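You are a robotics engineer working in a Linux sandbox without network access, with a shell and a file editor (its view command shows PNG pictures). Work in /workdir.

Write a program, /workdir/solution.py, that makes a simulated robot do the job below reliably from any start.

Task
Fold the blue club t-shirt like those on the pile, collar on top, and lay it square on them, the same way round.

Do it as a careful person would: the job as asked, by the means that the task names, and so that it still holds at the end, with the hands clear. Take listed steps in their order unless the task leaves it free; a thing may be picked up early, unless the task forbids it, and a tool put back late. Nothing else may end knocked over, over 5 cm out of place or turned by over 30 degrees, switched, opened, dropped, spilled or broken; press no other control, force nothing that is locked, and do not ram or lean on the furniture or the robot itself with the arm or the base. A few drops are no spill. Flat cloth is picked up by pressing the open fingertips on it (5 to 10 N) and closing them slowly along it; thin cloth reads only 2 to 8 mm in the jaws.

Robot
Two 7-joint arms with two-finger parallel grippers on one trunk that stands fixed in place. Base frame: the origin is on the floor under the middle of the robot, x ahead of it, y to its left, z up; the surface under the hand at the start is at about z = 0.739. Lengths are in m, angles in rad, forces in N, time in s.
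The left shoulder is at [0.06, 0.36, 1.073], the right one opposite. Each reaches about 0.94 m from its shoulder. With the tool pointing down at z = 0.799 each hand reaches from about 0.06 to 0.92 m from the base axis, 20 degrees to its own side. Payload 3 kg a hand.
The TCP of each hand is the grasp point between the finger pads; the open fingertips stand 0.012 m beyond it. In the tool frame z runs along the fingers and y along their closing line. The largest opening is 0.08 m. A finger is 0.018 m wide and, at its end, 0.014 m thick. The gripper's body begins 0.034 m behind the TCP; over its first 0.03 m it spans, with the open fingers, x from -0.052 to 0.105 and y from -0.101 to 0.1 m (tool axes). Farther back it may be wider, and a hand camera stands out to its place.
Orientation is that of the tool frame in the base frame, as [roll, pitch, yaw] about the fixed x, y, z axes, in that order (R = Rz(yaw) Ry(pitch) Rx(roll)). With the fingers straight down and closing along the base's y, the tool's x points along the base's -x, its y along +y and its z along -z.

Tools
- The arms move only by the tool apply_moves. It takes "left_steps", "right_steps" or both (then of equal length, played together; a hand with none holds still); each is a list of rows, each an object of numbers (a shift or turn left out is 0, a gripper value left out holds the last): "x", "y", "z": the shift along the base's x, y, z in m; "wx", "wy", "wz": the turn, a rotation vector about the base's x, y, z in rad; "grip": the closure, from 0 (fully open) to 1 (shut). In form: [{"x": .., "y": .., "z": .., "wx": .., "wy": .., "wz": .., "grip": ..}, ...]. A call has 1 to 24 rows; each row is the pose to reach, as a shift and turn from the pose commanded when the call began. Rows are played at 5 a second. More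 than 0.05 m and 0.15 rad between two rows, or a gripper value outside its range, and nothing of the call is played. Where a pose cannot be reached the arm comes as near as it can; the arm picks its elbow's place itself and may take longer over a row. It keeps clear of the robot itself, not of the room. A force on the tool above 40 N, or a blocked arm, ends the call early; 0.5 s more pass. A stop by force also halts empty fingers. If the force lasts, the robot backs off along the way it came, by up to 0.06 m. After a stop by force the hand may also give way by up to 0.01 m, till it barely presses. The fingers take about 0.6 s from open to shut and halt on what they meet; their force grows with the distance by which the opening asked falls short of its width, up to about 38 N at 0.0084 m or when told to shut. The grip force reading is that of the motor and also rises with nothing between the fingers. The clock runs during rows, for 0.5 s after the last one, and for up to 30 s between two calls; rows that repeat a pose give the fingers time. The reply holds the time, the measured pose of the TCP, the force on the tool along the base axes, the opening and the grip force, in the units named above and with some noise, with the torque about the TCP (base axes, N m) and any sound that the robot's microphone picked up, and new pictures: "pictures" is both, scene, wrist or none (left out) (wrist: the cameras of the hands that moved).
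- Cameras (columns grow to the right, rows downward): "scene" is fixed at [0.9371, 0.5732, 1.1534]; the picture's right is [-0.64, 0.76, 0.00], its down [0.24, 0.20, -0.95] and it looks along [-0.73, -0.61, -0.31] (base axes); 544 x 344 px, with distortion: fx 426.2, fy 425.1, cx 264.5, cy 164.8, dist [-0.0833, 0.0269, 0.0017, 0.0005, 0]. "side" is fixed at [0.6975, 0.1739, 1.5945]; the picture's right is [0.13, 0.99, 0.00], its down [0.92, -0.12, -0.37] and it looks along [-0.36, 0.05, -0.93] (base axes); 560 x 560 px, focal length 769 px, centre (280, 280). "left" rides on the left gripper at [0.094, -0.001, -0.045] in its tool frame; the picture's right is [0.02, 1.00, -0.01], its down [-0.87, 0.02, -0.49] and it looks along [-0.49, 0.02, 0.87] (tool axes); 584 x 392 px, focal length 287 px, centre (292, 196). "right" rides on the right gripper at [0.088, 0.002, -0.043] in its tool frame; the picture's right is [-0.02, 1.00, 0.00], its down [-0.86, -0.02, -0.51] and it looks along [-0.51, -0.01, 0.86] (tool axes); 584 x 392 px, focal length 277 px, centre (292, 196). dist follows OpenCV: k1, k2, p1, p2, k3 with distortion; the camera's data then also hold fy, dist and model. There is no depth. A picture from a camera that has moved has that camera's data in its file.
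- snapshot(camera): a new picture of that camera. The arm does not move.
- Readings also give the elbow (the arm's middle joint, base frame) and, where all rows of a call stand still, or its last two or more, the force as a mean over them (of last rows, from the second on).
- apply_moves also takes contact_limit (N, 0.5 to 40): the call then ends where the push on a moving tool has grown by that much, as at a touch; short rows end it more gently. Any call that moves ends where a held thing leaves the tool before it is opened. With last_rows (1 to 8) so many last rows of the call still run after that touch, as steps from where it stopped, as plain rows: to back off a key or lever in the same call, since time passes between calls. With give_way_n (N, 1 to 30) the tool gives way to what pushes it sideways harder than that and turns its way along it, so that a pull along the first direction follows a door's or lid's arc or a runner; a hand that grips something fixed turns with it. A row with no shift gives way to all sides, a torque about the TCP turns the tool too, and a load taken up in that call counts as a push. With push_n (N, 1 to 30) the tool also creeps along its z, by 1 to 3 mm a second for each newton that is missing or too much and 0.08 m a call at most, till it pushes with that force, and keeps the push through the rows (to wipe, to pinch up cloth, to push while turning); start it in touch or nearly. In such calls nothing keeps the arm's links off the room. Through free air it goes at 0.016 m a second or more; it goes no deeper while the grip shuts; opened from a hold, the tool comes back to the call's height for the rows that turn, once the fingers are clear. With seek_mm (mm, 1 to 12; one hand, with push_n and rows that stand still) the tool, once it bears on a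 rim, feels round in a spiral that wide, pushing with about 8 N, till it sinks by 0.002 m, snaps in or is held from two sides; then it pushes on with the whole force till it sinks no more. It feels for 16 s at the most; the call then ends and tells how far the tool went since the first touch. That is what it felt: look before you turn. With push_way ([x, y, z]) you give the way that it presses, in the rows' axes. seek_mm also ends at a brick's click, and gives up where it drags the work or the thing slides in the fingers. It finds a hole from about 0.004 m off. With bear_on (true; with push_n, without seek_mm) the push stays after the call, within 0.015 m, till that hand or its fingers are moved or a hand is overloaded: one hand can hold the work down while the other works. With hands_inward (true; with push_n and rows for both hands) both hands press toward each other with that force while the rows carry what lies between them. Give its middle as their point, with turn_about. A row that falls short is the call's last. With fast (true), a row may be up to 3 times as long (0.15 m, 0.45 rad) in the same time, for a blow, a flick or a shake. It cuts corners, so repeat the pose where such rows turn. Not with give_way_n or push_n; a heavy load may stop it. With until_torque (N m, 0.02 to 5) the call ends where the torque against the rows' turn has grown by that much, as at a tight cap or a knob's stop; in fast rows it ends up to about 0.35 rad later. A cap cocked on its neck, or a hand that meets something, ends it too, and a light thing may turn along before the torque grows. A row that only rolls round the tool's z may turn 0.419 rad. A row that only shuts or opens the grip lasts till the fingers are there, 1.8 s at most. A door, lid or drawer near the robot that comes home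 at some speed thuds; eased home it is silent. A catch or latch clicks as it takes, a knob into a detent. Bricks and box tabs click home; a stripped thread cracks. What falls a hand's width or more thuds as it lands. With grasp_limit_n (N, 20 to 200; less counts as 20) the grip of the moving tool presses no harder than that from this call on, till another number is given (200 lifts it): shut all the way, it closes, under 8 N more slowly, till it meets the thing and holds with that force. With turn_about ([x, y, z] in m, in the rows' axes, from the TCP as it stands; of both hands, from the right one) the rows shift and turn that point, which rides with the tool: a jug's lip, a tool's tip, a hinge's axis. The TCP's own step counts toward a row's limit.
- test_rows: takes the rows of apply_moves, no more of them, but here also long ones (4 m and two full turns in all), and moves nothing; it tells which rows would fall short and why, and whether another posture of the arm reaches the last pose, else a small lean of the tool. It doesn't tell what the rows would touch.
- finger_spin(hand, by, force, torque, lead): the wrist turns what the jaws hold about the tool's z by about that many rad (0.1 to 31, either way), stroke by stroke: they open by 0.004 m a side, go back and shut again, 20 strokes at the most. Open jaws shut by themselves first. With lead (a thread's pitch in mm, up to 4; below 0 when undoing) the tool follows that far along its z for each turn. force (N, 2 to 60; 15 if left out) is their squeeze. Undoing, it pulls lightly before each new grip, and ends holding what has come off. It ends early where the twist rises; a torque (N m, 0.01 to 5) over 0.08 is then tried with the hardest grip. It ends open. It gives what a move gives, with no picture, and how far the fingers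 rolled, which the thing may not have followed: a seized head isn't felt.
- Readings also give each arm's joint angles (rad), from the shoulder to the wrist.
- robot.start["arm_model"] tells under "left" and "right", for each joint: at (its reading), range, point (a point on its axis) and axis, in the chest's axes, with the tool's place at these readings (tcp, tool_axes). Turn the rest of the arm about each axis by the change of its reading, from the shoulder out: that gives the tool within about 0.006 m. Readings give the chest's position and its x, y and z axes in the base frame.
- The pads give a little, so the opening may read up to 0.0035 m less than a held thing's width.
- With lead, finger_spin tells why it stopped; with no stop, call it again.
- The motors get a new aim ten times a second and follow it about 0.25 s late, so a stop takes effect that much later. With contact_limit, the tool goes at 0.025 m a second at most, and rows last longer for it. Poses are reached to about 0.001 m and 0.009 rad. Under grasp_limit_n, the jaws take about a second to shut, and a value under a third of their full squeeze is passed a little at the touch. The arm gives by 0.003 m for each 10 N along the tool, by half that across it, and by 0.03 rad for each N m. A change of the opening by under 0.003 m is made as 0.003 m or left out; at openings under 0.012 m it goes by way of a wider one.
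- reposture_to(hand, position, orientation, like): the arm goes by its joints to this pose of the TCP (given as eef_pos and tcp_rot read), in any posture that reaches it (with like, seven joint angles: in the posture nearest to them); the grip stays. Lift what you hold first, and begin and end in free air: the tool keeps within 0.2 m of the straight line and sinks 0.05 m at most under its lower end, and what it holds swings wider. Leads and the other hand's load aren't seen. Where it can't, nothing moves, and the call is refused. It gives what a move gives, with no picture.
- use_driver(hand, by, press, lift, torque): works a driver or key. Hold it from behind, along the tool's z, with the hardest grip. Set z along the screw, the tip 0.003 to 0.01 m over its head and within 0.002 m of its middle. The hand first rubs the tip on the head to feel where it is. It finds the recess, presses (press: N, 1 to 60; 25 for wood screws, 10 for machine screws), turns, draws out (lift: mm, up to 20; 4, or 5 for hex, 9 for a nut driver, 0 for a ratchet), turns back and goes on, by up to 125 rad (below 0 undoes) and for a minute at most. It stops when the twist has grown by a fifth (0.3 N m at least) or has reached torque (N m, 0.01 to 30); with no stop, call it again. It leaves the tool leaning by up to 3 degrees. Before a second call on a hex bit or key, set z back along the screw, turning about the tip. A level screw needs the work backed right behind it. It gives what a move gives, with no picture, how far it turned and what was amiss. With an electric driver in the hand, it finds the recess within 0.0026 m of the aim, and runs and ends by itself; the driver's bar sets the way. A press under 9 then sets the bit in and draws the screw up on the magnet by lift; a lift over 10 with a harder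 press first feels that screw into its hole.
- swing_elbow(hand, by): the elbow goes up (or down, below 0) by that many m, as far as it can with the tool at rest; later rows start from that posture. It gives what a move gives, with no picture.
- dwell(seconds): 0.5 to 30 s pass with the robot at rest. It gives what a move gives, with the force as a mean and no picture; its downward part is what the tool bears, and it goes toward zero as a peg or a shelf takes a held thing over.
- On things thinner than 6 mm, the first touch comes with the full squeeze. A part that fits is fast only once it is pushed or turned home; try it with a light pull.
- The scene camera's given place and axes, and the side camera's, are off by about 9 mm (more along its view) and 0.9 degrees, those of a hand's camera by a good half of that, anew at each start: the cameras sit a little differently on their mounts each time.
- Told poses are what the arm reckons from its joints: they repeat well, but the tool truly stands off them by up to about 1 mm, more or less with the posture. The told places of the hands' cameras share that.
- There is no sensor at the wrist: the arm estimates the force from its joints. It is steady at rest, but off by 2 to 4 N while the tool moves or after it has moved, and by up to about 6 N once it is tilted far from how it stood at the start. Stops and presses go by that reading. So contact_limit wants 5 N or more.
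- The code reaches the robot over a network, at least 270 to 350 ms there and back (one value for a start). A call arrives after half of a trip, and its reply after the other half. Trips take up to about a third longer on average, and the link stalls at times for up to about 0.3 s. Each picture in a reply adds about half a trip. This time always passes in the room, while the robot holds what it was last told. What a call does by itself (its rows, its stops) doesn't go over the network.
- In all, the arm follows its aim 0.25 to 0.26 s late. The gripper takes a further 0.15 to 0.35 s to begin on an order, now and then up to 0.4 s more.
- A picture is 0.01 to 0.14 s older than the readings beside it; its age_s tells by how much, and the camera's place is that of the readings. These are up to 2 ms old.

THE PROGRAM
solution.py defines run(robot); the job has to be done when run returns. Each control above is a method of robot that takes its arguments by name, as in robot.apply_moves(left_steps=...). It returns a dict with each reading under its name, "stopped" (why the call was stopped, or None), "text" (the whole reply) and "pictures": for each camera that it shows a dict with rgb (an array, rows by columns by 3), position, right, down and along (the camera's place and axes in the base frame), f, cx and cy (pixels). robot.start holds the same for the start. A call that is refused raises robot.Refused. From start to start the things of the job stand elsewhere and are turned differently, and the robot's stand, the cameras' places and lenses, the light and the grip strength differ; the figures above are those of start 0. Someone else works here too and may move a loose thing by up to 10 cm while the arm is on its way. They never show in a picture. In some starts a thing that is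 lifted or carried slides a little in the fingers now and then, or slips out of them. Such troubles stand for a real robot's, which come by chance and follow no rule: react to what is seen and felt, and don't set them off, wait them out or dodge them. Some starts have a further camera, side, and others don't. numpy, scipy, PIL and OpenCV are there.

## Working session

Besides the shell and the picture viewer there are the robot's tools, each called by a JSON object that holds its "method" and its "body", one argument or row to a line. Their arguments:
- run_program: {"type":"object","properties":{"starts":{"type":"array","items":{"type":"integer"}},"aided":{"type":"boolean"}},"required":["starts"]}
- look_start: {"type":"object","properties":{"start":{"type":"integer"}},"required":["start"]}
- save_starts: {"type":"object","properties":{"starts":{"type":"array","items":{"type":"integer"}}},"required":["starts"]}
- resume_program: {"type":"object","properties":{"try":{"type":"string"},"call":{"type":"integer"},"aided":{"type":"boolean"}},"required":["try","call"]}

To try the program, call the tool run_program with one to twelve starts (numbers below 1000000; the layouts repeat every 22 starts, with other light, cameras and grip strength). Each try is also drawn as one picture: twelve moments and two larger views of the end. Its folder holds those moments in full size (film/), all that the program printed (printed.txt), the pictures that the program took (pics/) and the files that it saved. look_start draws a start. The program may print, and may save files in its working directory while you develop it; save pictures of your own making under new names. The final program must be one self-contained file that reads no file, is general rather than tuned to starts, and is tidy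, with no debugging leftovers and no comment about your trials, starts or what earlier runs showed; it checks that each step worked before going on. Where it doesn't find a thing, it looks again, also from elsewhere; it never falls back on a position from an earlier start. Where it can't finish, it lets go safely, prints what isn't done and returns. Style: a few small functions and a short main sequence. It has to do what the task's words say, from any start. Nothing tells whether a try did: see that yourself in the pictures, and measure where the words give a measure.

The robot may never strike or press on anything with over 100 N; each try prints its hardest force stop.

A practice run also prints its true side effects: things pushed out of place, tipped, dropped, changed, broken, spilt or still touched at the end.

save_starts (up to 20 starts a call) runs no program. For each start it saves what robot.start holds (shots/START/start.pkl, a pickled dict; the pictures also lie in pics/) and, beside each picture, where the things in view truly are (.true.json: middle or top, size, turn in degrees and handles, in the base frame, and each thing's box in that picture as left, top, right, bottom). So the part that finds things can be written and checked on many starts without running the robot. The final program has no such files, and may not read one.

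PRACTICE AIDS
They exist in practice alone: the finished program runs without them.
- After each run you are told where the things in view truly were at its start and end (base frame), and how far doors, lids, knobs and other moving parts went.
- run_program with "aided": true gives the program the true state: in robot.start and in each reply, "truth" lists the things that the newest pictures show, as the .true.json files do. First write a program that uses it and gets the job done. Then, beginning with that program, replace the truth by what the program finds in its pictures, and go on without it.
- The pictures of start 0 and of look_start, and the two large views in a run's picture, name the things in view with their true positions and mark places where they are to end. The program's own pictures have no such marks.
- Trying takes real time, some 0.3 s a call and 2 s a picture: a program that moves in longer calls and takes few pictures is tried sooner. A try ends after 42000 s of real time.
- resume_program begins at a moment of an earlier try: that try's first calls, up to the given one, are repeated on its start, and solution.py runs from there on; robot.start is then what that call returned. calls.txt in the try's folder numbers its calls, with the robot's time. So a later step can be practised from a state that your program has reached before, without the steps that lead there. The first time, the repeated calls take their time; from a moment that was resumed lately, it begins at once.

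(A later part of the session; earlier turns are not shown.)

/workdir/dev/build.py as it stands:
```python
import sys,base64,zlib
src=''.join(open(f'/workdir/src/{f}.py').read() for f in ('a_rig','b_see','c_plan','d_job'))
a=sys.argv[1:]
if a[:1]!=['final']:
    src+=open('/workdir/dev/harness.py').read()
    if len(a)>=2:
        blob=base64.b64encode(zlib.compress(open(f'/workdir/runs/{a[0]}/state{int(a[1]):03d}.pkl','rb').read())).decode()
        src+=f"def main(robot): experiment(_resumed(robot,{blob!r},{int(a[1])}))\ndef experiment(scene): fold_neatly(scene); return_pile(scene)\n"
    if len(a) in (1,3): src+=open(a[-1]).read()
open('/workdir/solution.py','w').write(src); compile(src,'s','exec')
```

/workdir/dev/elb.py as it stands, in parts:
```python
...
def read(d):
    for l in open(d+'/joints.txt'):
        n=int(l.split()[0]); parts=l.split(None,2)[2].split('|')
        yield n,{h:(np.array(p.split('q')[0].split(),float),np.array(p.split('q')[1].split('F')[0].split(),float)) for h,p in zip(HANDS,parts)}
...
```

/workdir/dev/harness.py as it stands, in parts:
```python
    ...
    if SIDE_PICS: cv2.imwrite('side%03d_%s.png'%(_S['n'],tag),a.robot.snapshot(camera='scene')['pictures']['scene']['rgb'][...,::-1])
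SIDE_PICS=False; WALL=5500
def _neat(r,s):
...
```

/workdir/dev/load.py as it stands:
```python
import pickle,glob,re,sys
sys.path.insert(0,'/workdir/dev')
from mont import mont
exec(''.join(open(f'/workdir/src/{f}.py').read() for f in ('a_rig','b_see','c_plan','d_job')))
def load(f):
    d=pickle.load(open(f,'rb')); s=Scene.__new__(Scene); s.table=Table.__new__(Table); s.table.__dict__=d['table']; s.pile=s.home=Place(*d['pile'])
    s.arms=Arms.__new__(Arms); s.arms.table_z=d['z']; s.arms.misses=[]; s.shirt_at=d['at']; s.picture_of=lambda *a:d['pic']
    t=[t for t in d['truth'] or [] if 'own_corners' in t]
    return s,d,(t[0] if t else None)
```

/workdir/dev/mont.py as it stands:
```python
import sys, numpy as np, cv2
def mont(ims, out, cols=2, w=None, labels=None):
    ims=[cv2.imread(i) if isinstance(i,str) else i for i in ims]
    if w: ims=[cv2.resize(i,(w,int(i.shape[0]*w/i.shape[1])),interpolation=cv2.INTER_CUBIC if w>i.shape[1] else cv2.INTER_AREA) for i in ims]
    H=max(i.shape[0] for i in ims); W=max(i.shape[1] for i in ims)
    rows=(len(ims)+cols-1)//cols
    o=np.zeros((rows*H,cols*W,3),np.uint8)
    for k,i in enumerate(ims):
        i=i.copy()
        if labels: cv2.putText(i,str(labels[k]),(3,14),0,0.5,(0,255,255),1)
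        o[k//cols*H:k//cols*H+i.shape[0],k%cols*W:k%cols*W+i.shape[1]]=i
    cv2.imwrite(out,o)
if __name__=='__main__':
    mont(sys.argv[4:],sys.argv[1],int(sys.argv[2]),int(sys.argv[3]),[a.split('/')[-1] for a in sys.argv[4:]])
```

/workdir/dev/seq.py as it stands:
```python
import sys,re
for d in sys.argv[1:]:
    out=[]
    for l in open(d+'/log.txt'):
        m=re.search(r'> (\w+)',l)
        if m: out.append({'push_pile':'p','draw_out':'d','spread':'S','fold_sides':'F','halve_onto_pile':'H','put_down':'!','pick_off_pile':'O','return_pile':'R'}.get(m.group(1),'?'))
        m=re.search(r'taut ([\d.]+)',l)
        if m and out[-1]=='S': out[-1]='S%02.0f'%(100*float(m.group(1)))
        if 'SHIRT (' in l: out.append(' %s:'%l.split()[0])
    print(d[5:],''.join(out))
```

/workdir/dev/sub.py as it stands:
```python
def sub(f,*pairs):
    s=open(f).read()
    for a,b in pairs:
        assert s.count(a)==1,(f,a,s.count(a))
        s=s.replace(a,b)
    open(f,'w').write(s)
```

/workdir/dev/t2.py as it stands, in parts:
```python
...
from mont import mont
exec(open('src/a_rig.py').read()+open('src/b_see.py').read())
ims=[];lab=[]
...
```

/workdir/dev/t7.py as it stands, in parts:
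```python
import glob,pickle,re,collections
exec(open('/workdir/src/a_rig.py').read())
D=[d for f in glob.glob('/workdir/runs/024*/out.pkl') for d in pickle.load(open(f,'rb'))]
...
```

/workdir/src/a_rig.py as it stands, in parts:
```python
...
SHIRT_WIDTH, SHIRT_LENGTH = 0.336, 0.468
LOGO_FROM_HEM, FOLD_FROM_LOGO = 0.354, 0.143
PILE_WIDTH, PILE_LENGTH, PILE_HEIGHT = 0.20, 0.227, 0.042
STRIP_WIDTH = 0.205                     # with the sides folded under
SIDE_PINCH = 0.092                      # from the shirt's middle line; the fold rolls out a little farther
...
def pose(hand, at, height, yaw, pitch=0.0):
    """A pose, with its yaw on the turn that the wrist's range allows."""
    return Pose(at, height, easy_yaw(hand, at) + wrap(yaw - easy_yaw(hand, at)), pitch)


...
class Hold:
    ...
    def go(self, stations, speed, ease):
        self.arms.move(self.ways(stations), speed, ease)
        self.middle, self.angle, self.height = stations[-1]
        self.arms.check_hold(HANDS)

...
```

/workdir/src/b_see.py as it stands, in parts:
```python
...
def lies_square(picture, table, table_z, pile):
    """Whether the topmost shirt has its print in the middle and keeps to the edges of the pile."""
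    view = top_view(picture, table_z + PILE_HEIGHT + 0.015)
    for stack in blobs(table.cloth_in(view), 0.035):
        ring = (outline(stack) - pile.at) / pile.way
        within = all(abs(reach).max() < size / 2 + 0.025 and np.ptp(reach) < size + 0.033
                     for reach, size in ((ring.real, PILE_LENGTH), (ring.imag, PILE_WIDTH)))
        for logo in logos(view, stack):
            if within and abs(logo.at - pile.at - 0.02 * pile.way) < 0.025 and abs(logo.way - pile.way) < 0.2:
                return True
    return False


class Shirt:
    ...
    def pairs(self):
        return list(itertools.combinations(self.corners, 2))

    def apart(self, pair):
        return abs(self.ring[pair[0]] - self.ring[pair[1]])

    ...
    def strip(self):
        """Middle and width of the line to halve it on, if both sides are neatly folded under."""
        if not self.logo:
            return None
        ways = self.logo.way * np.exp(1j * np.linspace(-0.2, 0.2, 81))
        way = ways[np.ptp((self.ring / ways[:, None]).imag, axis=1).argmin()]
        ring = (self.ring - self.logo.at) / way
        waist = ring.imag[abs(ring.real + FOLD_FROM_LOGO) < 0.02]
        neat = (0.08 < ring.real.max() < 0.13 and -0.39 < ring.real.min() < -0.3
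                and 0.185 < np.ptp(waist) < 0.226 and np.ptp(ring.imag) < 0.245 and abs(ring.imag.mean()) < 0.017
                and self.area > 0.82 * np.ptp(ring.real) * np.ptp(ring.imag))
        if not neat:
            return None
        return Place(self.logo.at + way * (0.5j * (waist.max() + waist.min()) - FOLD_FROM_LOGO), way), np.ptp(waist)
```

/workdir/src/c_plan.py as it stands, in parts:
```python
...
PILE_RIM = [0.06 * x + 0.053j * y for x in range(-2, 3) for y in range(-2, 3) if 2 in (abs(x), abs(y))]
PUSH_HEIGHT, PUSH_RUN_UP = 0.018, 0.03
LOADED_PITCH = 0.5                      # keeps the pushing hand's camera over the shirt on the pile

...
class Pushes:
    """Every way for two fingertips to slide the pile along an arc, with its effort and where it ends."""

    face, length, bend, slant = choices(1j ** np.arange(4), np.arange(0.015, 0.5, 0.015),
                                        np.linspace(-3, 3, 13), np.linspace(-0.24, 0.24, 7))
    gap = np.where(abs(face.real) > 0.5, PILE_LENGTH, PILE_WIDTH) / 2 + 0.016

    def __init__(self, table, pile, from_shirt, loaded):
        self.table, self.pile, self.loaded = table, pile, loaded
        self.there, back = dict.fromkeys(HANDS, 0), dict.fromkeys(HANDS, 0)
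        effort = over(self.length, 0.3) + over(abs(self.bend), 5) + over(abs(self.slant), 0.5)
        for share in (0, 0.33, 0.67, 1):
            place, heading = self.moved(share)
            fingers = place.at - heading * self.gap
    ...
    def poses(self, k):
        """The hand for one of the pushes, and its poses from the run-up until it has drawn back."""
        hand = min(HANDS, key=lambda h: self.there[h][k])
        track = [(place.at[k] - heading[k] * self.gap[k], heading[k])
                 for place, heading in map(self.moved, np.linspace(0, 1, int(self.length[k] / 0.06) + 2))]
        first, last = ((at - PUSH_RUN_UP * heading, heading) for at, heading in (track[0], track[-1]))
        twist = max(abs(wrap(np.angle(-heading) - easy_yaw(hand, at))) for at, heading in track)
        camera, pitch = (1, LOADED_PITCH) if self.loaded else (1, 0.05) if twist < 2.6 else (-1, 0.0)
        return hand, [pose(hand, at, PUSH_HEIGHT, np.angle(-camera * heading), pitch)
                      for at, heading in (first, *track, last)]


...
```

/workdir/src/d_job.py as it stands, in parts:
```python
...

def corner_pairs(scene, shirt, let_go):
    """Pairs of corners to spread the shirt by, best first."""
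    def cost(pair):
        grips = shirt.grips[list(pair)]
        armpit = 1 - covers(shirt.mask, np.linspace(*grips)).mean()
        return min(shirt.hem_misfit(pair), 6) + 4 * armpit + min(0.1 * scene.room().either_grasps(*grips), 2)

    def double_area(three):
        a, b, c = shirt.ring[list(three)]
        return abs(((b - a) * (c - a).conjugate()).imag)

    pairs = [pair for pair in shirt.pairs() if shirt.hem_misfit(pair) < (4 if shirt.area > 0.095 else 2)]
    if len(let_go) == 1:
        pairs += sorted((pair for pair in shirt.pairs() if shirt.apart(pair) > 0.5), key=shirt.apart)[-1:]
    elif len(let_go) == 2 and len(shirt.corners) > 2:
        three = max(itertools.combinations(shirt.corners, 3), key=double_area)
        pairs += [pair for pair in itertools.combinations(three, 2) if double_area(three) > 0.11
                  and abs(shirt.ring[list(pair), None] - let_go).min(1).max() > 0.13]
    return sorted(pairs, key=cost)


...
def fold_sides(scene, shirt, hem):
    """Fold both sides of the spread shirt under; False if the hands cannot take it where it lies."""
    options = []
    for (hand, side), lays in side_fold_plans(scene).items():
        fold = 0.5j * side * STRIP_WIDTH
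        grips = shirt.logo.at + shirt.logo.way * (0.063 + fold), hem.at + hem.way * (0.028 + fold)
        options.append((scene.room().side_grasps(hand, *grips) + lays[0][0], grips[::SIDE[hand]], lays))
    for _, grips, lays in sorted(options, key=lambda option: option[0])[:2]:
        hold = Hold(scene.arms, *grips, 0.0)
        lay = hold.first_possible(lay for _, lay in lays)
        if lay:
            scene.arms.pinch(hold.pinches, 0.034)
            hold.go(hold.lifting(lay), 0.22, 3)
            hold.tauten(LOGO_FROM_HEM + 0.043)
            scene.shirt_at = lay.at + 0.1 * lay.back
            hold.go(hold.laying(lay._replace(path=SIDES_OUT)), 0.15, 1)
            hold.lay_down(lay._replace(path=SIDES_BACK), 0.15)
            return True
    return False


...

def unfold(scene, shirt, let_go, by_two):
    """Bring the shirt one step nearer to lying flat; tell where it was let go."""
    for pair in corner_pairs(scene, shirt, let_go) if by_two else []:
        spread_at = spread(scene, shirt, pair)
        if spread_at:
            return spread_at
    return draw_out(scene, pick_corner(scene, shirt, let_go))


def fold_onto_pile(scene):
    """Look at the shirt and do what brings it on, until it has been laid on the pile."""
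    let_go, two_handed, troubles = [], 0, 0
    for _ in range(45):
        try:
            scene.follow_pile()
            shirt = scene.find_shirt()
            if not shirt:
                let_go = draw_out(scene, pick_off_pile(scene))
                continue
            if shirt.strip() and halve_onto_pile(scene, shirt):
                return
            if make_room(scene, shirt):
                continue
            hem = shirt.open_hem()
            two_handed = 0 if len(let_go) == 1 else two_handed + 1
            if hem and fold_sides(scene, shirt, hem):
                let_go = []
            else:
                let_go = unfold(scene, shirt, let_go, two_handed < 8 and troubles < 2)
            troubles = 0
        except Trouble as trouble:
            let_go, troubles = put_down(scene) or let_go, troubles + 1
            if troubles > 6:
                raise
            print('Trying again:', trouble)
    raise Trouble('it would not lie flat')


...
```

View /workdir/v/m.png

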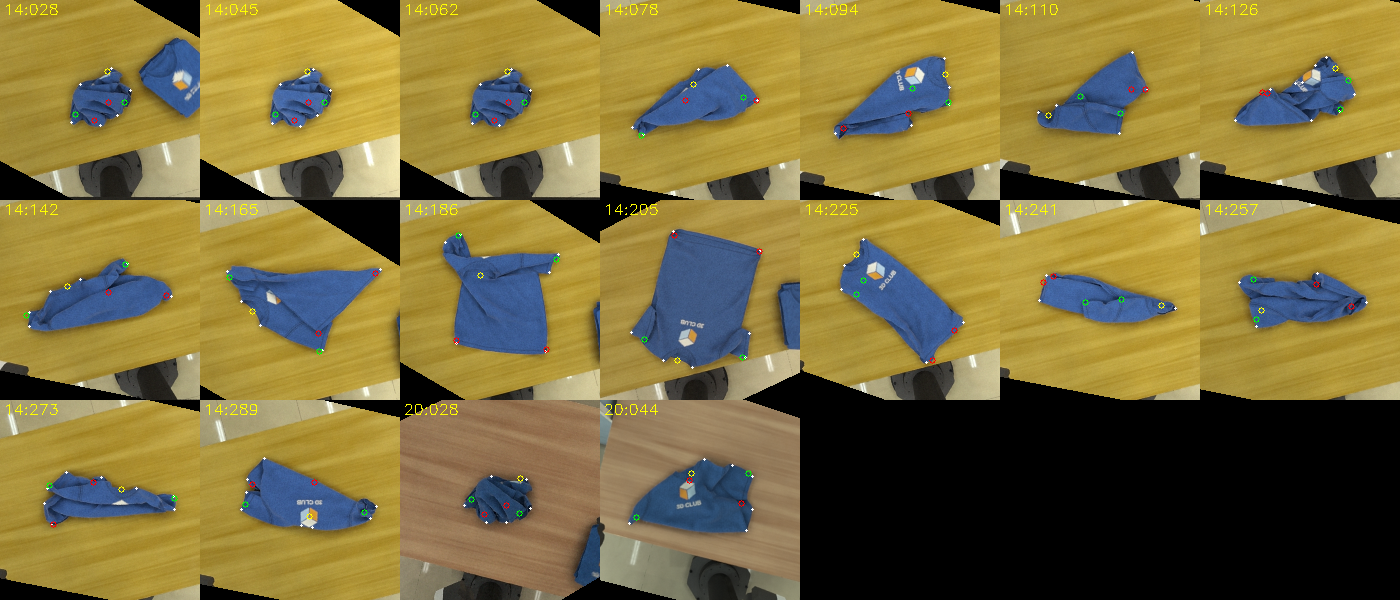

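```bash
cd /workdir && python3 - <<'EOF'
exec(open('dev/sub.py').read())
sub('src/a_rig.py',
("LOGO_FROM_HEM, FOLD_FROM_LOGO = 0.354, 0.143\n","LOGO_FROM_HEM = 0.354\n"),
)
sub('src/b_see.py',
("""        waist = ring.imag[abs(ring.real + FOLD_FROM_LOGO) < 0.02]
        neat = (0.08 < ring.real.max() < 0.13 and -0.39 < ring.real.min() < -0.3
""","""        fold = (ring.real.max() + ring.real.min()) / 2 - 0.012
        waist = ring.imag[abs(ring.real - fold) < 0.02]
        neat = (0.08 < ring.real.max() < 0.135 and -0.395 < ring.real.min() < -0.3
"""),
("way * (0.5j * (waist.max() + waist.min()) - FOLD_FROM_LOGO)","way * (fold + 0.5j * (waist.max() + waist.min()))"),
("abs(reach).max() < size / 2 + 0.025 and np.ptp(reach) < size + 0.033","abs(reach).max() < size / 2 + 0.028 and np.ptp(reach) < size + 0.035"),
)
sub('src/c_plan.py',
("""PUSH_HEIGHT, PUSH_RUN_UP = 0.018, 0.03
LOADED_PITCH = 0.5 ""","""PUSH_HEIGHT, PUSH_RUN_UP = 0.017, 0.03
NUDGE = 0.025                           # in a longer push without a let-up the fingertips wedge the pile down
LOADED_PITCH = 0.45"""),
("""        track = [(place.at[k] - heading[k] * self.gap[k], heading[k])
                 for place, heading in map(self.moved, np.linspace(0, 1, int(self.length[k] / 0.06) + 2))]
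        first, last = ((at - PUSH_RUN_UP * heading, heading) for at, heading in (track[0], track[-1]))
""","""        track = [(place.at[k] - heading[k] * (self.gap[k] + let_up), heading[k])
                 for place, heading in map(self.moved, np.linspace(0, 1, int(self.length[k] / NUDGE) + 2))
                 for let_up in (0, NUDGE / 2)]
        first, last = ((at - PUSH_RUN_UP * heading, heading) for at, heading in (track[0], track[-2]))
"""),
("""        camera, pitch = (1, LOADED_PITCH) if self.loaded else (1, 0.05) if twist < 2.6 else (-1, 0.0)
        return hand, [pose(hand, at, PUSH_HEIGHT, np.angle(-camera * heading), pitch)
""","""        camera = 1 if self.loaded or twist < 2.6 else -1
        return hand, [pose(hand, at, PUSH_HEIGHT, np.angle(-camera * heading), LOADED_PITCH * self.loaded)
"""),
("PILE_LENGTH, PILE_WIDTH) / 2 + 0.016","PILE_LENGTH, PILE_WIDTH) / 2 + 0.014"),
)
sub('src/d_job.py',
("fold = 0.5j * side * STRIP_WIDTH","fold = 1j * side * SIDE_PINCH"),
('''def corner_pairs(scene, shirt, let_go):
    """Pairs of corners to spread the shirt by, best first."""''','''def corner_pairs(scene, shirt, let_go, repeats):
    """Pairs of corners to spread the shirt by, best first: the hem's, or others that open it further."""'''),
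("""    if len(let_go) == 1:
        pairs += sorted((pair for pair in shirt.pairs() if shirt.apart(pair) > 0.5), key=shirt.apart)[-1:]
    elif len(let_go) == 2 and len(shirt.corners) > 2:""","""    if len(let_go) < 2:
        enough = 0.5 if let_go and repeats < 4 else 0.42
        pairs += sorted((pair for pair in shirt.pairs() if shirt.apart(pair) > enough), key=shirt.apart)[-1:]
    elif len(shirt.corners) > 2:"""),
("""def unfold(scene, shirt, let_go, by_two):
    \"\"\"Bring the shirt one step nearer to lying flat; tell where it was let go.\"\"\"
    for pair in corner_pairs(scene, shirt, let_go) if by_two else []:""","""def unfold(scene, shirt, let_go, pairs):
    \"\"\"Bring the shirt one step nearer to lying flat; tell where it was let go.\"\"\"
    for pair in pairs:"""),
("    let_go, two_handed, troubles = [], 0, 0\n","    let_go, one_handed, two_handed, troubles = [], 0, 0, 0\n"),
("            two_handed = 0 if len(let_go) == 1 else two_handed + 1\n","            one_handed, two_handed = (one_handed + 1, 0) if len(let_go) == 1 else (0, two_handed + 1)\n"),
("""                let_go = unfold(scene, shirt, let_go, two_handed < 8 and troubles < 2)
""","""                pairs = corner_pairs(scene, shirt, let_go, one_handed) if two_handed < 8 and troubles < 2 else []
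                let_go = unfold(scene, shirt, let_go, pairs)
"""),
("""            if hem and fold_sides(scene, shirt, hem):
                let_go = []""","""            if hem and fold_sides(scene, shirt, hem):
                let_go, two_handed = [], 0"""),
("def corner_pairs(scene, shirt, let_go, repeats):","def corner_pairs(scene, shirt, let_go, draws):"),
("0.5 if let_go and repeats < 4 else 0.42","0.5 if 0 < draws < 5 else 0.42"),
)
EOF
sed -i 's/WALL=5500/WALL=6000/' dev/harness.py; python3 dev/build.py
```

```text
(no output)
```

{"method": "run_program", "body": {
  "starts": [6,11,19,21,10,14,17,18,20,9,13,15],
  "aided": true
}}

```text
start 6: the program ran to its end; ended at 927 s after 339 calls; force stops 0; side effects: club pile was pushed out of place; picture: runs/038_start6/film.png
truly, at the start (base frame, m): blue club t-shirt middle [0.717, -0.053, 0.766], its own corners (two of the hem, then the upper outer ends) [[0.651, -0.007, 0.738], [0.696, -0.076, 0.741], [0.675, -0.129, 0.737], [0.697, 0.05, 0.737]], the middle of its top edge [0.801, -0.112, 0.745], 18% lying open; folded club t-shirt middle [0.68, -0.377, 0.767], turned -79.0 degrees; folded club t-shirt middle [0.692, -0.383, 0.746], turned -82.0 degrees
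truly, at the end (base frame, m): blue club t-shirt middle [0.547, -0.201, 0.752], its own corners (two of the hem, then the upper outer ends) [[0.478, -0.412, 0.742], [0.564, -0.297, 0.739], [0.697, -0.081, 0.756], [0.559, -0.175, 0.742]], the middle of its top edge [0.564, -0.005, 0.75], 32% lying open; folded club t-shirt middle [0.689, -0.493, 0.767], turned -85.0 degrees; folded club t-shirt middle [0.705, -0.49, 0.746], turned -85.0 degrees

start 11: the program ran to its end; ended at 3968 s after 1716 calls; force stops 1, the hardest at 40 N; side effects: none; picture: runs/038_start11/film.png
truly, at the start (base frame, m): blue club t-shirt middle [0.856, -0.018, 0.772], its own corners (two of the hem, then the upper outer ends) [[0.793, 0.031, 0.744], [0.834, -0.04, 0.747], [0.811, -0.092, 0.743], [0.841, 0.086, 0.743]], the middle of its top edge [0.937, -0.08, 0.752], 18% lying open; folded club t-shirt middle [0.676, -0.295, 0.773], turned -80.0 degrees; folded club t-shirt middle [0.688, -0.298, 0.753], turned -82.0 degrees
truly, at the end (base frame, m): blue club t-shirt middle [0.705, 0.176, 0.749], its own corners (two of the hem, then the upper outer ends) [[0.536, -0.018, 0.745], [0.624, -0.063, 0.744], [0.706, 0.285, 0.743], [0.796, 0.269, 0.75]], the middle of its top edge [0.81, 0.362, 0.744], 53% lying open; folded club t-shirt middle [0.661, -0.278, 0.773], turned -84.0 degrees; folded club t-shirt middle [0.672, -0.277, 0.753], turned -85.0 degrees

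start 19: the program ran to its end; ended at 1681 s after 702 calls; force stops 0; side effects: club pile was pushed out of place; picture: runs/038_start19/film.png
truly, at the start (base frame, m): blue club t-shirt middle [0.81, -0.019, 0.779], its own corners (two of the hem, then the upper outer ends) [[0.758, 0.041, 0.751], [0.785, -0.037, 0.754], [0.752, -0.083, 0.75], [0.814, 0.086, 0.75]], the middle of its top edge [0.878, -0.095, 0.759], 18% lying open; folded club t-shirt middle [0.735, -0.458, 0.78], turned -100.0 degrees; folded club t-shirt middle [0.745, -0.466, 0.76], turned -103.0 degrees
truly, at the end (base frame, m): blue club t-shirt middle [0.788, -0.064, 0.754], its own corners (two of the hem, then the upper outer ends) [[0.707, -0.119, 0.755], [0.909, -0.349, 0.751], [0.574, -0.184, 0.752], [0.899, 0.21, 0.761]], the middle of its top edge [0.667, 0.077, 0.751], 66% lying open; folded club t-shirt middle [0.631, -0.492, 0.78], turned -89.0 degrees; folded club t-shirt middle [0.642, -0.487, 0.76], turned -90.0 degrees

start 21: the program ran to its end; ended at 1041 s after 390 calls; force stops 0; side effects: club pile was pushed out of place; picture: runs/038_start21/film.png
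truly, at the start (base frame, m): blue club t-shirt middle [0.823, -0.007, 0.762], its own corners (two of the hem, then the upper outer ends) [[0.902, -0.022, 0.734], [0.832, 0.022, 0.737], [0.829, 0.079, 0.733], [0.884, -0.092, 0.733]], the middle of its top edge [0.722, 0.011, 0.741], 18% lying open; folded club t-shirt middle [0.714, 0.4, 0.763], turned 113.0 degrees; folded club t-shirt middle [0.701, 0.396, 0.742], turned 110.0 degrees
truly, at the end (base frame, m): blue club t-shirt middle [0.606, -0.045, 0.74], its own corners (two of the hem, then the upper outer ends) [[0.823, -0.229, 0.741], [0.849, 0.03, 0.753], [0.55, 0.069, 0.733], [0.425, -0.214, 0.744]], the middle of its top edge [0.402, -0.007, 0.743], 78% lying open; folded club t-shirt middle [0.617, 0.484, 0.763], turned 78.0 degrees; folded club t-shirt middle [0.614, 0.481, 0.742], turned 78.0 degrees

start 10: the program ran to its end; ended at 1078 s after 400 calls; force stops 0; side effects: club pile was pushed out of place; picture: runs/038_start10/film.png
truly, at the start (base frame, m): blue club t-shirt middle [0.679, 0.089, 0.773], its own corners (two of the hem, then the upper outer ends) [[0.608, 0.127, 0.744], [0.661, 0.064, 0.747], [0.647, 0.009, 0.744], [0.647, 0.189, 0.744]], the middle of its top edge [0.769, 0.041, 0.752], 18% lying open; folded club t-shirt middle [0.757, -0.456, 0.774], turned -55.0 degrees; folded club t-shirt middle [0.77, -0.456, 0.753], turned -58.0 degrees
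truly, at the end (base frame, m): blue club t-shirt middle [0.781, 0.239, 0.761], its own corners (two of the hem, then the upper outer ends) [[0.794, 0.43, 0.744], [0.803, 0.41, 0.748], [0.774, 0.108, 0.785], [0.737, 0.156, 0.749]], the middle of its top edge [0.72, 0.11, 0.753], 31% lying open; folded club t-shirt middle [0.694, -0.496, 0.774], turned -83.0 degrees; folded club t-shirt middle [0.703, -0.495, 0.753], turned -82.0 degrees

start 14: the program ran to its end; ended at 825 s after 336 calls; force stops 1, the hardest at 40 N; side effects: none; picture: runs/038_start14/film.png
truly, at the start (base frame, m): blue club t-shirt middle [0.551, 0.092, 0.76], its own corners (two of the hem, then the upper outer ends) [[0.473, 0.112, 0.732], [0.54, 0.063, 0.735], [0.539, 0.006, 0.731], [0.496, 0.181, 0.731]], the middle of its top edge [0.65, 0.067, 0.74], 18% lying open; folded club t-shirt middle [0.623, -0.19, 0.761], turned -42.0 degrees; folded club t-shirt middle [0.635, -0.188, 0.741], turned -45.0 degrees
truly, at the end (base frame, m): blue club t-shirt middle [0.632, -0.186, 0.784], its own corners (two of the hem, then the upper outer ends) [[0.659, -0.08, 0.784], [0.738, -0.184, 0.779], [0.69, -0.152, 0.779], [0.678, -0.173, 0.797]], the middle of its top edge [0.71, -0.088, 0.764], 30% lying open; folded club t-shirt middle [0.631, -0.188, 0.761], turned -51.0 degrees

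start 17: the program ran to its end; ended at 1098 s after 432 calls; force stops 0; side effects: club pile was pushed out of place; picture: runs/038_start17/film.png
truly, at the start (base frame, m): blue club t-shirt middle [0.65, 0.1, 0.772], its own corners (two of the hem, then the upper outer ends) [[0.569, 0.092, 0.744], [0.649, 0.069, 0.747], [0.668, 0.015, 0.743], [0.567, 0.164, 0.743]], the middle of its top edge [0.751, 0.111, 0.752], 18% lying open; folded club t-shirt middle [0.714, -0.299, 0.773], turned -71.0 degrees; folded club t-shirt middle [0.728, -0.298, 0.753], turned -73.0 degrees
truly, at the end (base frame, m): blue club t-shirt middle [0.515, -0.104, 0.754], its own corners (two of the hem, then the upper outer ends) [[0.599, 0.088, 0.76], [0.36, 0.118, 0.765], [0.498, -0.099, 0.743], [0.708, -0.187, 0.756]], the middle of its top edge [0.501, -0.229, 0.744], 52% lying open; folded club t-shirt middle [0.576, -0.436, 0.773], turned -97.0 degrees; folded club t-shirt middle [0.588, -0.438, 0.753], turned -97.0 degrees

start 18: the program ran to its end; ended at 1003 s after 391 calls; force stops 0; side effects: club pile was pushed out of place; picture: runs/038_start18/film.png
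truly, at the start (base frame, m): blue club t-shirt middle [0.561, -0.061, 0.774], its own corners (two of the hem, then the upper outer ends) [[0.481, -0.069, 0.745], [0.56, -0.092, 0.748], [0.579, -0.145, 0.745], [0.477, 0.003, 0.745]], the middle of its top edge [0.662, -0.049, 0.753], 18% lying open; folded club t-shirt middle [0.505, -0.353, 0.775], turned -78.0 degrees; folded club t-shirt middle [0.519, -0.352, 0.754], turned -80.0 degrees
truly, at the end (base frame, m): blue club t-shirt middle [0.755, 0.026, 0.755], its own corners (two of the hem, then the upper outer ends) [[0.631, -0.159, 0.746], [0.773, -0.223, 0.748], [0.693, 0.057, 0.745], [0.649, 0.156, 0.745]], the middle of its top edge [0.797, 0.181, 0.758], 49% lying open; folded club t-shirt middle [0.531, -0.496, 0.775], turned -80.0 degrees; folded club t-shirt middle [0.547, -0.487, 0.754], turned -80.0 degrees

start 20: the program ran to its end; ended at 614 s after 233 calls; force stops 0; side effects: none; picture: runs/038_start20/film.png
truly, at the start (base frame, m): blue club t-shirt middle [0.642, -0.082, 0.77], its own corners (two of the hem, then the upper outer ends) [[0.586, -0.024, 0.742], [0.618, -0.101, 0.745], [0.588, -0.149, 0.741], [0.64, 0.023, 0.741]], the middle of its top edge [0.715, -0.153, 0.749], 18% lying open; folded club t-shirt middle [0.424, -0.463, 0.771], turned -112.0 degrees; folded club t-shirt middle [0.428, -0.48, 0.75], turned -115.0 degrees
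truly, at the end (base frame, m): blue club t-shirt middle [0.418, -0.47, 0.796], its own corners (two of the hem, then the upper outer ends) [[0.535, -0.465, 0.789], [0.485, -0.573, 0.786], [0.473, -0.484, 0.796], [0.448, -0.481, 0.809]], the middle of its top edge [0.537, -0.494, 0.782], 29% lying open; folded club t-shirt middle [0.419, -0.472, 0.771], turned -115.0 degrees; folded club t-shirt middle [0.419, -0.484, 0.75], turned -118.0 degrees

start 9: the program ran to its end; ended at 913 s after 325 calls; force stops 0; side effects: club pile was pushed out of place; picture: runs/038_start9/film.png
truly, at the start (base frame, m): blue club t-shirt middle [0.497, 0.12, 0.763], its own corners (two of the hem, then the upper outer ends) [[0.436, 0.172, 0.735], [0.475, 0.099, 0.738], [0.45, 0.048, 0.734], [0.485, 0.224, 0.734]], the middle of its top edge [0.576, 0.055, 0.742], 18% lying open; folded club t-shirt middle [0.615, -0.188, 0.764], turned -101.0 degrees; folded club t-shirt middle [0.623, -0.204, 0.743], turned -104.0 degrees
truly, at the end (base frame, m): blue club t-shirt middle [0.608, 0.187, 0.741], its own corners (two of the hem, then the upper outer ends) [[0.369, 0.112, 0.735], [0.544, -0.063, 0.746], [0.675, 0.275, 0.738], [0.727, 0.234, 0.734]], the middle of its top edge [0.775, 0.319, 0.735], 53% lying open; folded club t-shirt middle [0.586, -0.436, 0.764], turned -100.0 degrees; folded club t-shirt middle [0.598, -0.444, 0.743], turned -100.0 degrees

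start 13: the program ran to its end; ended at 1031 s after 408 calls; force stops 0; side effects: club pile was pushed out of place; picture: runs/038_start13/film.png
truly, at the start (base frame, m): blue club t-shirt middle [0.581, -0.019, 0.767], its own corners (two of the hem, then the upper outer ends) [[0.501, -0.023, 0.739], [0.579, -0.049, 0.742], [0.596, -0.104, 0.738], [0.501, 0.049, 0.738]], the middle of its top edge [0.683, -0.011, 0.746], 18% lying open; folded club t-shirt middle [0.533, -0.449, 0.768], turned -116.0 degrees; folded club t-shirt middle [0.539, -0.456, 0.747], turned -119.0 degrees
truly, at the end (base frame, m): blue club t-shirt middle [0.716, -0.017, 0.743], its own corners (two of the hem, then the upper outer ends) [[0.493, -0.164, 0.745], [0.483, 0.154, 0.739], [0.833, 0.24, 0.745], [0.824, -0.236, 0.753]], the middle of its top edge [0.744, -0.036, 0.748], 72% lying open; folded club t-shirt middle [0.622, -0.497, 0.768], turned -98.0 degrees; folded club t-shirt middle [0.626, -0.5, 0.747], turned -98.0 degrees

start 15: the program ran to its end; ended at 1050 s after 397 calls; force stops 0; side effects: club pile was pushed out of place; picture: runs/038_start15/film.png
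truly, at the start (base frame, m): blue club t-shirt middle [0.572, -0.038, 0.774], its own corners (two of the hem, then the upper outer ends) [[0.492, -0.048, 0.745], [0.572, -0.069, 0.748], [0.593, -0.121, 0.745], [0.486, 0.024, 0.745]], the middle of its top edge [0.672, -0.023, 0.753], 18% lying open; folded club t-shirt middle [0.627, -0.499, 0.775], turned -116.0 degrees; folded club t-shirt middle [0.632, -0.505, 0.754], turned -118.0 degrees
truly, at the end (base frame, m): blue club t-shirt middle [0.644, -0.222, 0.8], its own corners (two of the hem, then the upper outer ends) [[0.739, -0.173, 0.794], [0.731, -0.222, 0.803], [0.723, -0.196, 0.808], [0.672, -0.257, 0.808]], the middle of its top edge [0.775, -0.218, 0.787], 29% lying open
```

```bash
cd /workdir; python3 dev/seq.py runs/038*; python3 dev/t8.py runs/038*; grep -H STACK runs/038*/log.txt | sed -E 's/runs\///; s/\/log.txt:/ /' | cut -c1-170
```

```text
038_start10  27:d 43:d 59:S55 82:S51 106:S31 124:F 143:Hp 158:!d 177:p 195:d 211:S55 233:S45 253:S31 272:F 292:Hp 307:Od 354:pd 370:p 388:d
038_start11  27:p 45:d 61:d 77:S55 100:S49! 122:S31 141:S31 160:F 186:Hp 201:p 219:Hpp 246:p 264:Hpp 292:p 310:Hp 324:p 342:Hpp 370:p 388:Hp 402:p 420:Hp 434:p 452:Hpp 479:p 497:Hp 511:p 529:Hp 543:p 561:Hpp 589:p 607:Hp 621:p 639:Hp 653:p 671:Hpp 697:p 715:Hp 729:p 747:Hpp 775:p 793:Hpp 821:p 839:Hpp 867:p 885:Hpp 913:p 931:Hp 945:p 963:Hp 977:p 995:Hpp 1023:p 1041:Hpp 1068:p 1086:Hpp 1114:p 1132:Hp 1146:p 1164:Hp 1178:p 1196:Hpp 1222:p 1240:Hpp 1266:p 1284:Hp 1298:p 1316:Hpp 1344:p 1362:Hpp 1390:p 1408:Hpp 1436:p 1454:Hpp 1482:p 1500:Hpp 1528:p 1546:Hpp 1574:p 1592:Hpp 1620:p 1638:Hpp 1666:pRppp
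038_start13  27:d 43:d 59:d 75:d 91:S55 114:S50 134:S31 154:S29 173:F 194:Hpp 220:Od 268:p 286:d 302:d 318:S50 339:S29 362:S50 391:S47
038_start14  28:p 46:p 63:d 80:d 96:d 112:d 128:S36 153:S55 181:S44 205:S31 223:F 243:Hp 258:Rppppp
038_start15  27:d 43:d 59:d 75:d 91:S51 112:S32 132:S31 151:F 171:Hp 186:Od 233:p 251:d 267:d 283:S55 306:S50 330:S31 349:F 368:Hp 383:
038_start17  27:p 44:p 62:d 78:d 94:d 110:d 126:d 142:S48 164:S31 183:S31 202:S31 221:S31 240:S31 259:S31 278:F 298:Hp 313:Od 361:p 379:d 395:S31 415:S33
038_start18  28:p 45:d 61:d 77:d 93:d 109:d 125:S44 145:S31 165:F 186:S49 207:S40 227:S40 255:F 275:S51 300:S31 319:S31 338:S32 358:d 374:S50
038_start19  27:d 43:d 59:S55 79:S51 103:S32 121:S31 140:F 164:Hpp 190:! 202:H 205:p 223:Hpp 248:p 266:Hp 280:p 298:Hp 312:p 330:Hpp 358:p 376:Hp 390:p 408:Hp 422:p 440:Hpp 468:p 486:Hpp 513:!d 532:p 550:d 566:S55 589:S32 607:SSSd 647:S35 667:d 683:S55
038_start20  28:d 44:d 60:d 77:S55 101:S55 124:S31 142:F 162:Hpp 188:Rpp
038_start21  27:p 44:d 60:d 76:d 92:d 108:S51 130:S49 151:S31 170:S31 189:F 211:Hpp 237:Od 285:p 303:d 319:d 335:S48 355:S29 374:S28
038_start6  28:p 45:d 61:d 77:S55 101:S51 126:S31 146:S!dd 169:S55 192:S36 213:S51 241:S47 262:S!d 285:S38 306:S31 327:d
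038_start9  27:p 45:d 61:d 77:S55 100:S31 119:S33 140:S33 159:S34 177:S33 195:S33 213:S33 231:d 248:S55 268:S31 287:S31 306:F
038_start10    143 back  -45  -98   97 |  -89  108 |  -91  110 | hem  -57   51 ptp 0.208 len -0.382 0.106 fill 0.91 True
038_start10    292 back  -45 -102   96 |  -79  110 | -101  109 | hem  -52   53 ptp 0.214 len -0.387 0.107 fill 0.87 True
038_start11    186 back  -30 -110   96 | -107  102 | -105   95 | hem  -67   32 ptp 0.212 len -0.372 0.114 fill 0.91 True
038_start13    194 back  130 -101  116 |  -92  120 |  -99  118 | hem  -75   98 ptp 0.223 len -0.363 0.107 fill 0.91 True
038_start14    243 back  -40  -99  109 |  -84  117 |  -93  116 | hem  -54   52 ptp 0.217 len -0.372 0.105 fill 0.91 True
038_start15    171 back  130 -106   94 | -104  109 | -104  111 | hem  -66   39 ptp 0.218 len -0.374 0.106 fill 0.91 True
038_start15    368 back  -50 -100   98 |  -92  101 |  -98   87 | hem  -40  -22 ptp 0.203 len -0.370 0.117 fill 0.89 True
038_start17    298 back  -40 -106  109 |  -94  114 | -101  112 | hem  -43   58 ptp 0.220 len -0.372 0.115 fill 0.92 True
038_start18    186 back  130 -143   71 | -129   75 | -141   66 | hem -115   21 ptp 0.218 len -0.368 0.113 fill 0.87 False
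038_start18    275 back  130  -69  123 |  -42  137 |  -77  139 | hem  -46   97 ptp 0.217 len -0.362 0.103 fill 0.84 False
038_start19    164 back  -30 -106  103 | -103  111 | -103  108 | hem  -54   27 ptp 0.218 len -0.373 0.105 fill 0.92 True
038_start20    162 back  -50 -107   98 |  -84  111 |  -96  112 | hem  -41   56 ptp 0.221 len -0.378 0.112 fill 0.87 True
038_start21    211 back -140  -98  106 |  -94  103 |  -98   91 | hem  -26  -13 ptp 0.205 len -0.360 0.116 fill 0.92 True
038_start10 323   874s 5047w STACK False -0.120 0.133 -0.137 0.119 W [0.191 0.219 0.247 0.250] fill 0.848 [P[(0.037,0.005) 6]] [0.074]
038_start11 1715  3963s 5490w STACK True -0.112 0.211 0.174 0.447 W [0.073 0.229 0.270 0.209] fill 0.780 [] [0.026]
038_start13 236   600s 3588w STACK False -0.120 0.129 -0.117 0.121 W [0.202 0.213 0.232 0.234] fill 0.874 [P[(0.025,-0.008) -2]] [0.082]
038_start14 274   674s 3991w STACK True -0.124 0.134 -0.109 0.114 W [0.188 0.204 0.218 0.220] fill 0.876 [P[(0.029,0.011) 8]] [0.078]
038_start14 335   821s 4301w STACK True -0.124 0.130 -0.118 0.109 W [0.195 0.206 0.221 0.220] fill 0.881 [P[(0.028,0.006) 4]] [0.077]
038_start15 202   536s 3436w STACK False -0.120 0.135 -0.135 0.117 W [0.208 0.221 0.238 0.251] fill 0.859 [P[(0.027,-0.001) 1]] [0.083]
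038_start17 329   842s 4666w STACK False -0.121 0.131 -0.115 0.121 W [0.207 0.217 0.230 0.232] fill 0.889 [P[(0.021,0.008) 2]] [0.076]
038_start20 204   543s 3275w STACK True -0.123 0.129 -0.106 0.120 W [0.193 0.206 0.218 0.223] fill 0.886 [P[(0.025,0.012) 9]] [0.082]
038_start20 232   610s 3490w STACK True -0.121 0.127 -0.117 0.106 W [0.195 0.207 0.219 0.222] fill 0.895 [P[(0.024,0.004) 2]] [0.082]
038_start21 253   664s 3935w STACK False -0.131 0.123 -0.111 0.130 W [0.199 0.215 0.232 0.236] fill 0.852 [P[(0.000,-0.001) 3]] [0.078]
```

```bash
cd /workdir && for s in 10 13 14 15 17 20 21; do awk -v s=$s '/> halve/{on=1} on&&/ pinch /{print s,$0; on=0}' runs/038_start$s/log.txt | cut -c1-190; done; sed -n '/^186/,/^219/p' runs/038_start11/log.txt | cut -c1-300;  sed -n '/^164/,/^223/p' runs/038_start19/log.txt | grep -v PILE | cut -c1-300
```

```text
10 165   438s 2657w   pinch {l:[(0.553,0.256) 0.025 -0.803 -0.210] r:[(0.639,0.165) 0.025 2.139 -0.210]} {l:[8.000 3.400] r:[5.000 34.500]} [0.004 0.004]
10 314   852s 4818w   pinch {l:[(0.559,0.238) 0.025 -0.795 -0.210] r:[(0.644,0.151) 0.025 2.346 -0.180]} {l:[8.400 4.700] r:[4.000 7.700]} [0.018 0.018]
13 227   579s 3435w   pinch {l:[(0.535,0.182) 0.025 -0.824 -0.210] r:[(0.630,0.079) 0.025 2.318 -0.210]} {l:[7.000 4.800] r:[4.400 37.700]} [0.018 0.017]
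14 265   653s 3816w   pinch {l:[(0.530,0.210) 0.025 -0.691 -0.210] r:[(0.631,0.127) 0.025 2.451 -0.210]} {l:[8.000 4.800] r:[5.200 37.100]} [0.018 0.017]
15 193   514s 3290w   pinch {l:[(0.528,0.155) 0.025 -0.860 -0.210] r:[(0.620,0.048) 0.025 2.281 -0.210]} {l:[7.000 6.200] r:[6.600 5.000]} [0.018 0.017]
15 390  1028s 5951w   pinch {l:[(0.546,0.150) 0.025 -0.846 -0.210] r:[(0.628,0.058) 0.025 2.296 -0.210]} {l:[3.200 31.400] r:[7.300 9.700]} [0.016 0.018]
17 320   819s 4487w   pinch {l:[(0.518,0.245) 0.025 -0.670 -0.210] r:[(0.625,0.160) 0.025 2.472 -0.210]} {l:[5.900 33.100] r:[6.900 16.000]} [0.017 0.017]
20 195   522s 3073w   pinch {l:[(0.552,0.158) 0.025 -0.874 -0.210] r:[(0.632,0.062) 0.025 2.268 -0.210]} {l:[6.500 18.200] r:[6.800 5.200]} [0.017 0.017]
21 244   640s 3761w   pinch {l:[(0.640,-0.159) 0.025 -2.173 -0.210] r:[(0.542,-0.238) 0.025 0.668 -0.210]} {l:[3.500 31.800] r:[7.500 24.800]} [0.017 0.020]
186   466s 2836w SHIRT (0.698,0.163) area 0.094 up True hem 20.911 long 0.499 open None strip [P[(0.694,0.153) 63] 0.208] 0.530
186   466s 2836w > halve_onto_pile
186   466s 2836w > push_pile
198   500s 2862w PILE P[(0.647,-0.223) 8] true [P[(0.647,-0.222) 8] P[(0.660,-0.222) 10]] z 0.742
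198   500s 2862w   = True
201   506s 2866w SHIRT (0.699,0.162) area 0.094 up True hem 20.584 long 0.497 open None strip [P[(0.695,0.153) 63] 0.208] 0.530
203   510s 2869w    short: test_rows left hand would fall short: row 2 (row 2: the arm would meet the other arm; short by 0.01 m and 0.035 rad; another posture of the arm reaches the last pose)
203   510s 2869w   lay None span 0.126
203   510s 2869w   = False
203   510s 2869w > push_pile
213   532s 2886w PILE P[(0.567,-0.232) 4] true [P[(0.568,-0.231) 4] P[(0.581,-0.228) 5]] z 0.742
213   532s 2886w   = True
219   545s 2895w SHIRT (0.698,0.163) area 0.094 up True hem 20.938 long 0.497 open None strip [P[(0.694,0.153) 63] 0.208] 0.530
164   425s 2678w SHIRT (0.699,0.153) area 0.096 up True hem 17.026 long 0.497 open None strip [P[(0.696,0.146) 60] 0.214] 0.530
164   425s 2678w > halve_onto_pile
164   425s 2678w > push_pile
176   458s 2704w   = True
176   458s 2704w > push_pile
187   485s 2725w   = True
190   492s 2730w SHIRT (0.699,0.152) area 0.096 up True hem 16.364 long 0.498 open None strip [P[(0.696,0.146) 59] 0.214] 0.530
192   495s 2733w   lay Lay[(0.546,-0.236) line 6 back 6 [0.245 0.312]] span 0.132
194   501s 2737w    short: apply_moves left hand out of reach, approached as far as the arm can: row 1 (row 1: the arm would meet the other arm; short by 0.007 m and 0.0 rad)
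194   501s 2737w   pinch {l:[(0.635,0.182) 0.025 -0.533 -0.210] r:[(0.744,0.111) 0.025 3.308 0.360]} {l:[49.900 0.000] r:[49.900 0.000]} [0.106 0.104]
194   501s 2737w > put_down
194   501s 2737w   = []
194   501s 2737w Trying again: an arm fell short
195   502s 2738w    short: apply_moves left hand out of reach, approached as far as the arm can: row 1 (row 1: the arm would meet the other arm; short by 0.007 m and 0.0 rad)
202   520s 2751w SHIRT (0.699,0.152) area 0.096 up True hem 17.026 long 0.497 open None strip [P[(0.696,0.146) 60] 0.214] 0.530
202   520s 2751w > halve_onto_pile
205   527s 2756w SHIRT (0.699,0.152) area 0.096 up True hem 16.486 long 0.498 open None strip [P[(0.696,0.146) 59] 0.214] 0.530
207   531s 2759w    short: test_rows left hand would fall short: row 2 (row 2: the arm would meet the other arm; short by 0.01 m and 0.035 rad; another posture of the arm reaches the last pose)
207   531s 2759w   lay None span 0.132
207   531s 2759w   = False
207   531s 2759w > push_pile
217   552s 2776w   = True
223   565s 2784w SHIRT (0.699,0.153) area 0.096 up True hem 16.868 long 0.497 open None strip [P[(0.696,0.146) 59] 0.214] 0.530
```

```bash
cd /workdir && python3 dev/looks.py 7 230 0.28 runs/038_start10/look292* runs/038_start13/look194* runs/038_start14/look243* runs/038_start15/look171* runs/038_start17/look298* runs/038_start20/look162* runs/038_start21/look211* runs/038_start10/look322* runs/038_start13/look235* runs/038_start14/look273* runs/038_start15/look201* runs/038_start17/look328* runs/038_start20/look203* runs/038_start21/look252*
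```

```text
(no output)
```

View /workdir/v/m.png

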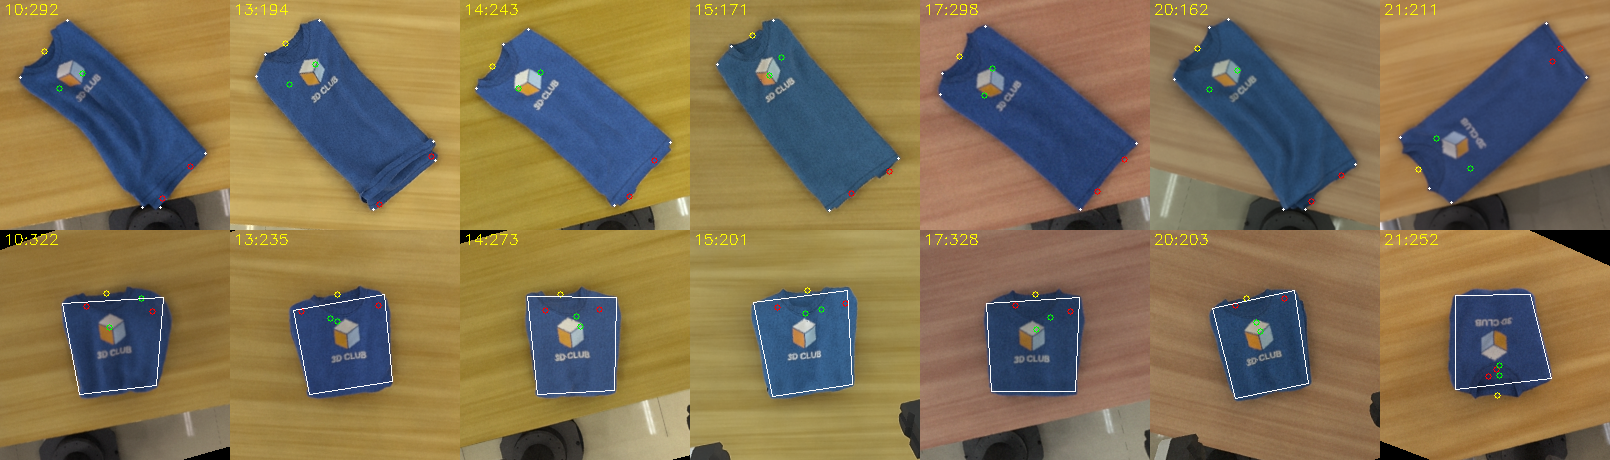

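```bash
cd /workdir && f(){ for n in ${@:2}; do ls runs/038_start$1/look$(printf %03d $n)_shirt.pkl; done; }; python3 dev/looks.py 8 200 0.36 $(f 9 100 119 140 159 177 213 287 306) $(f 17 142 164 183 202 221 240 259 278) $(f 18 145 165 186 207 227 255 319 338)
```

```text
(no output)
```

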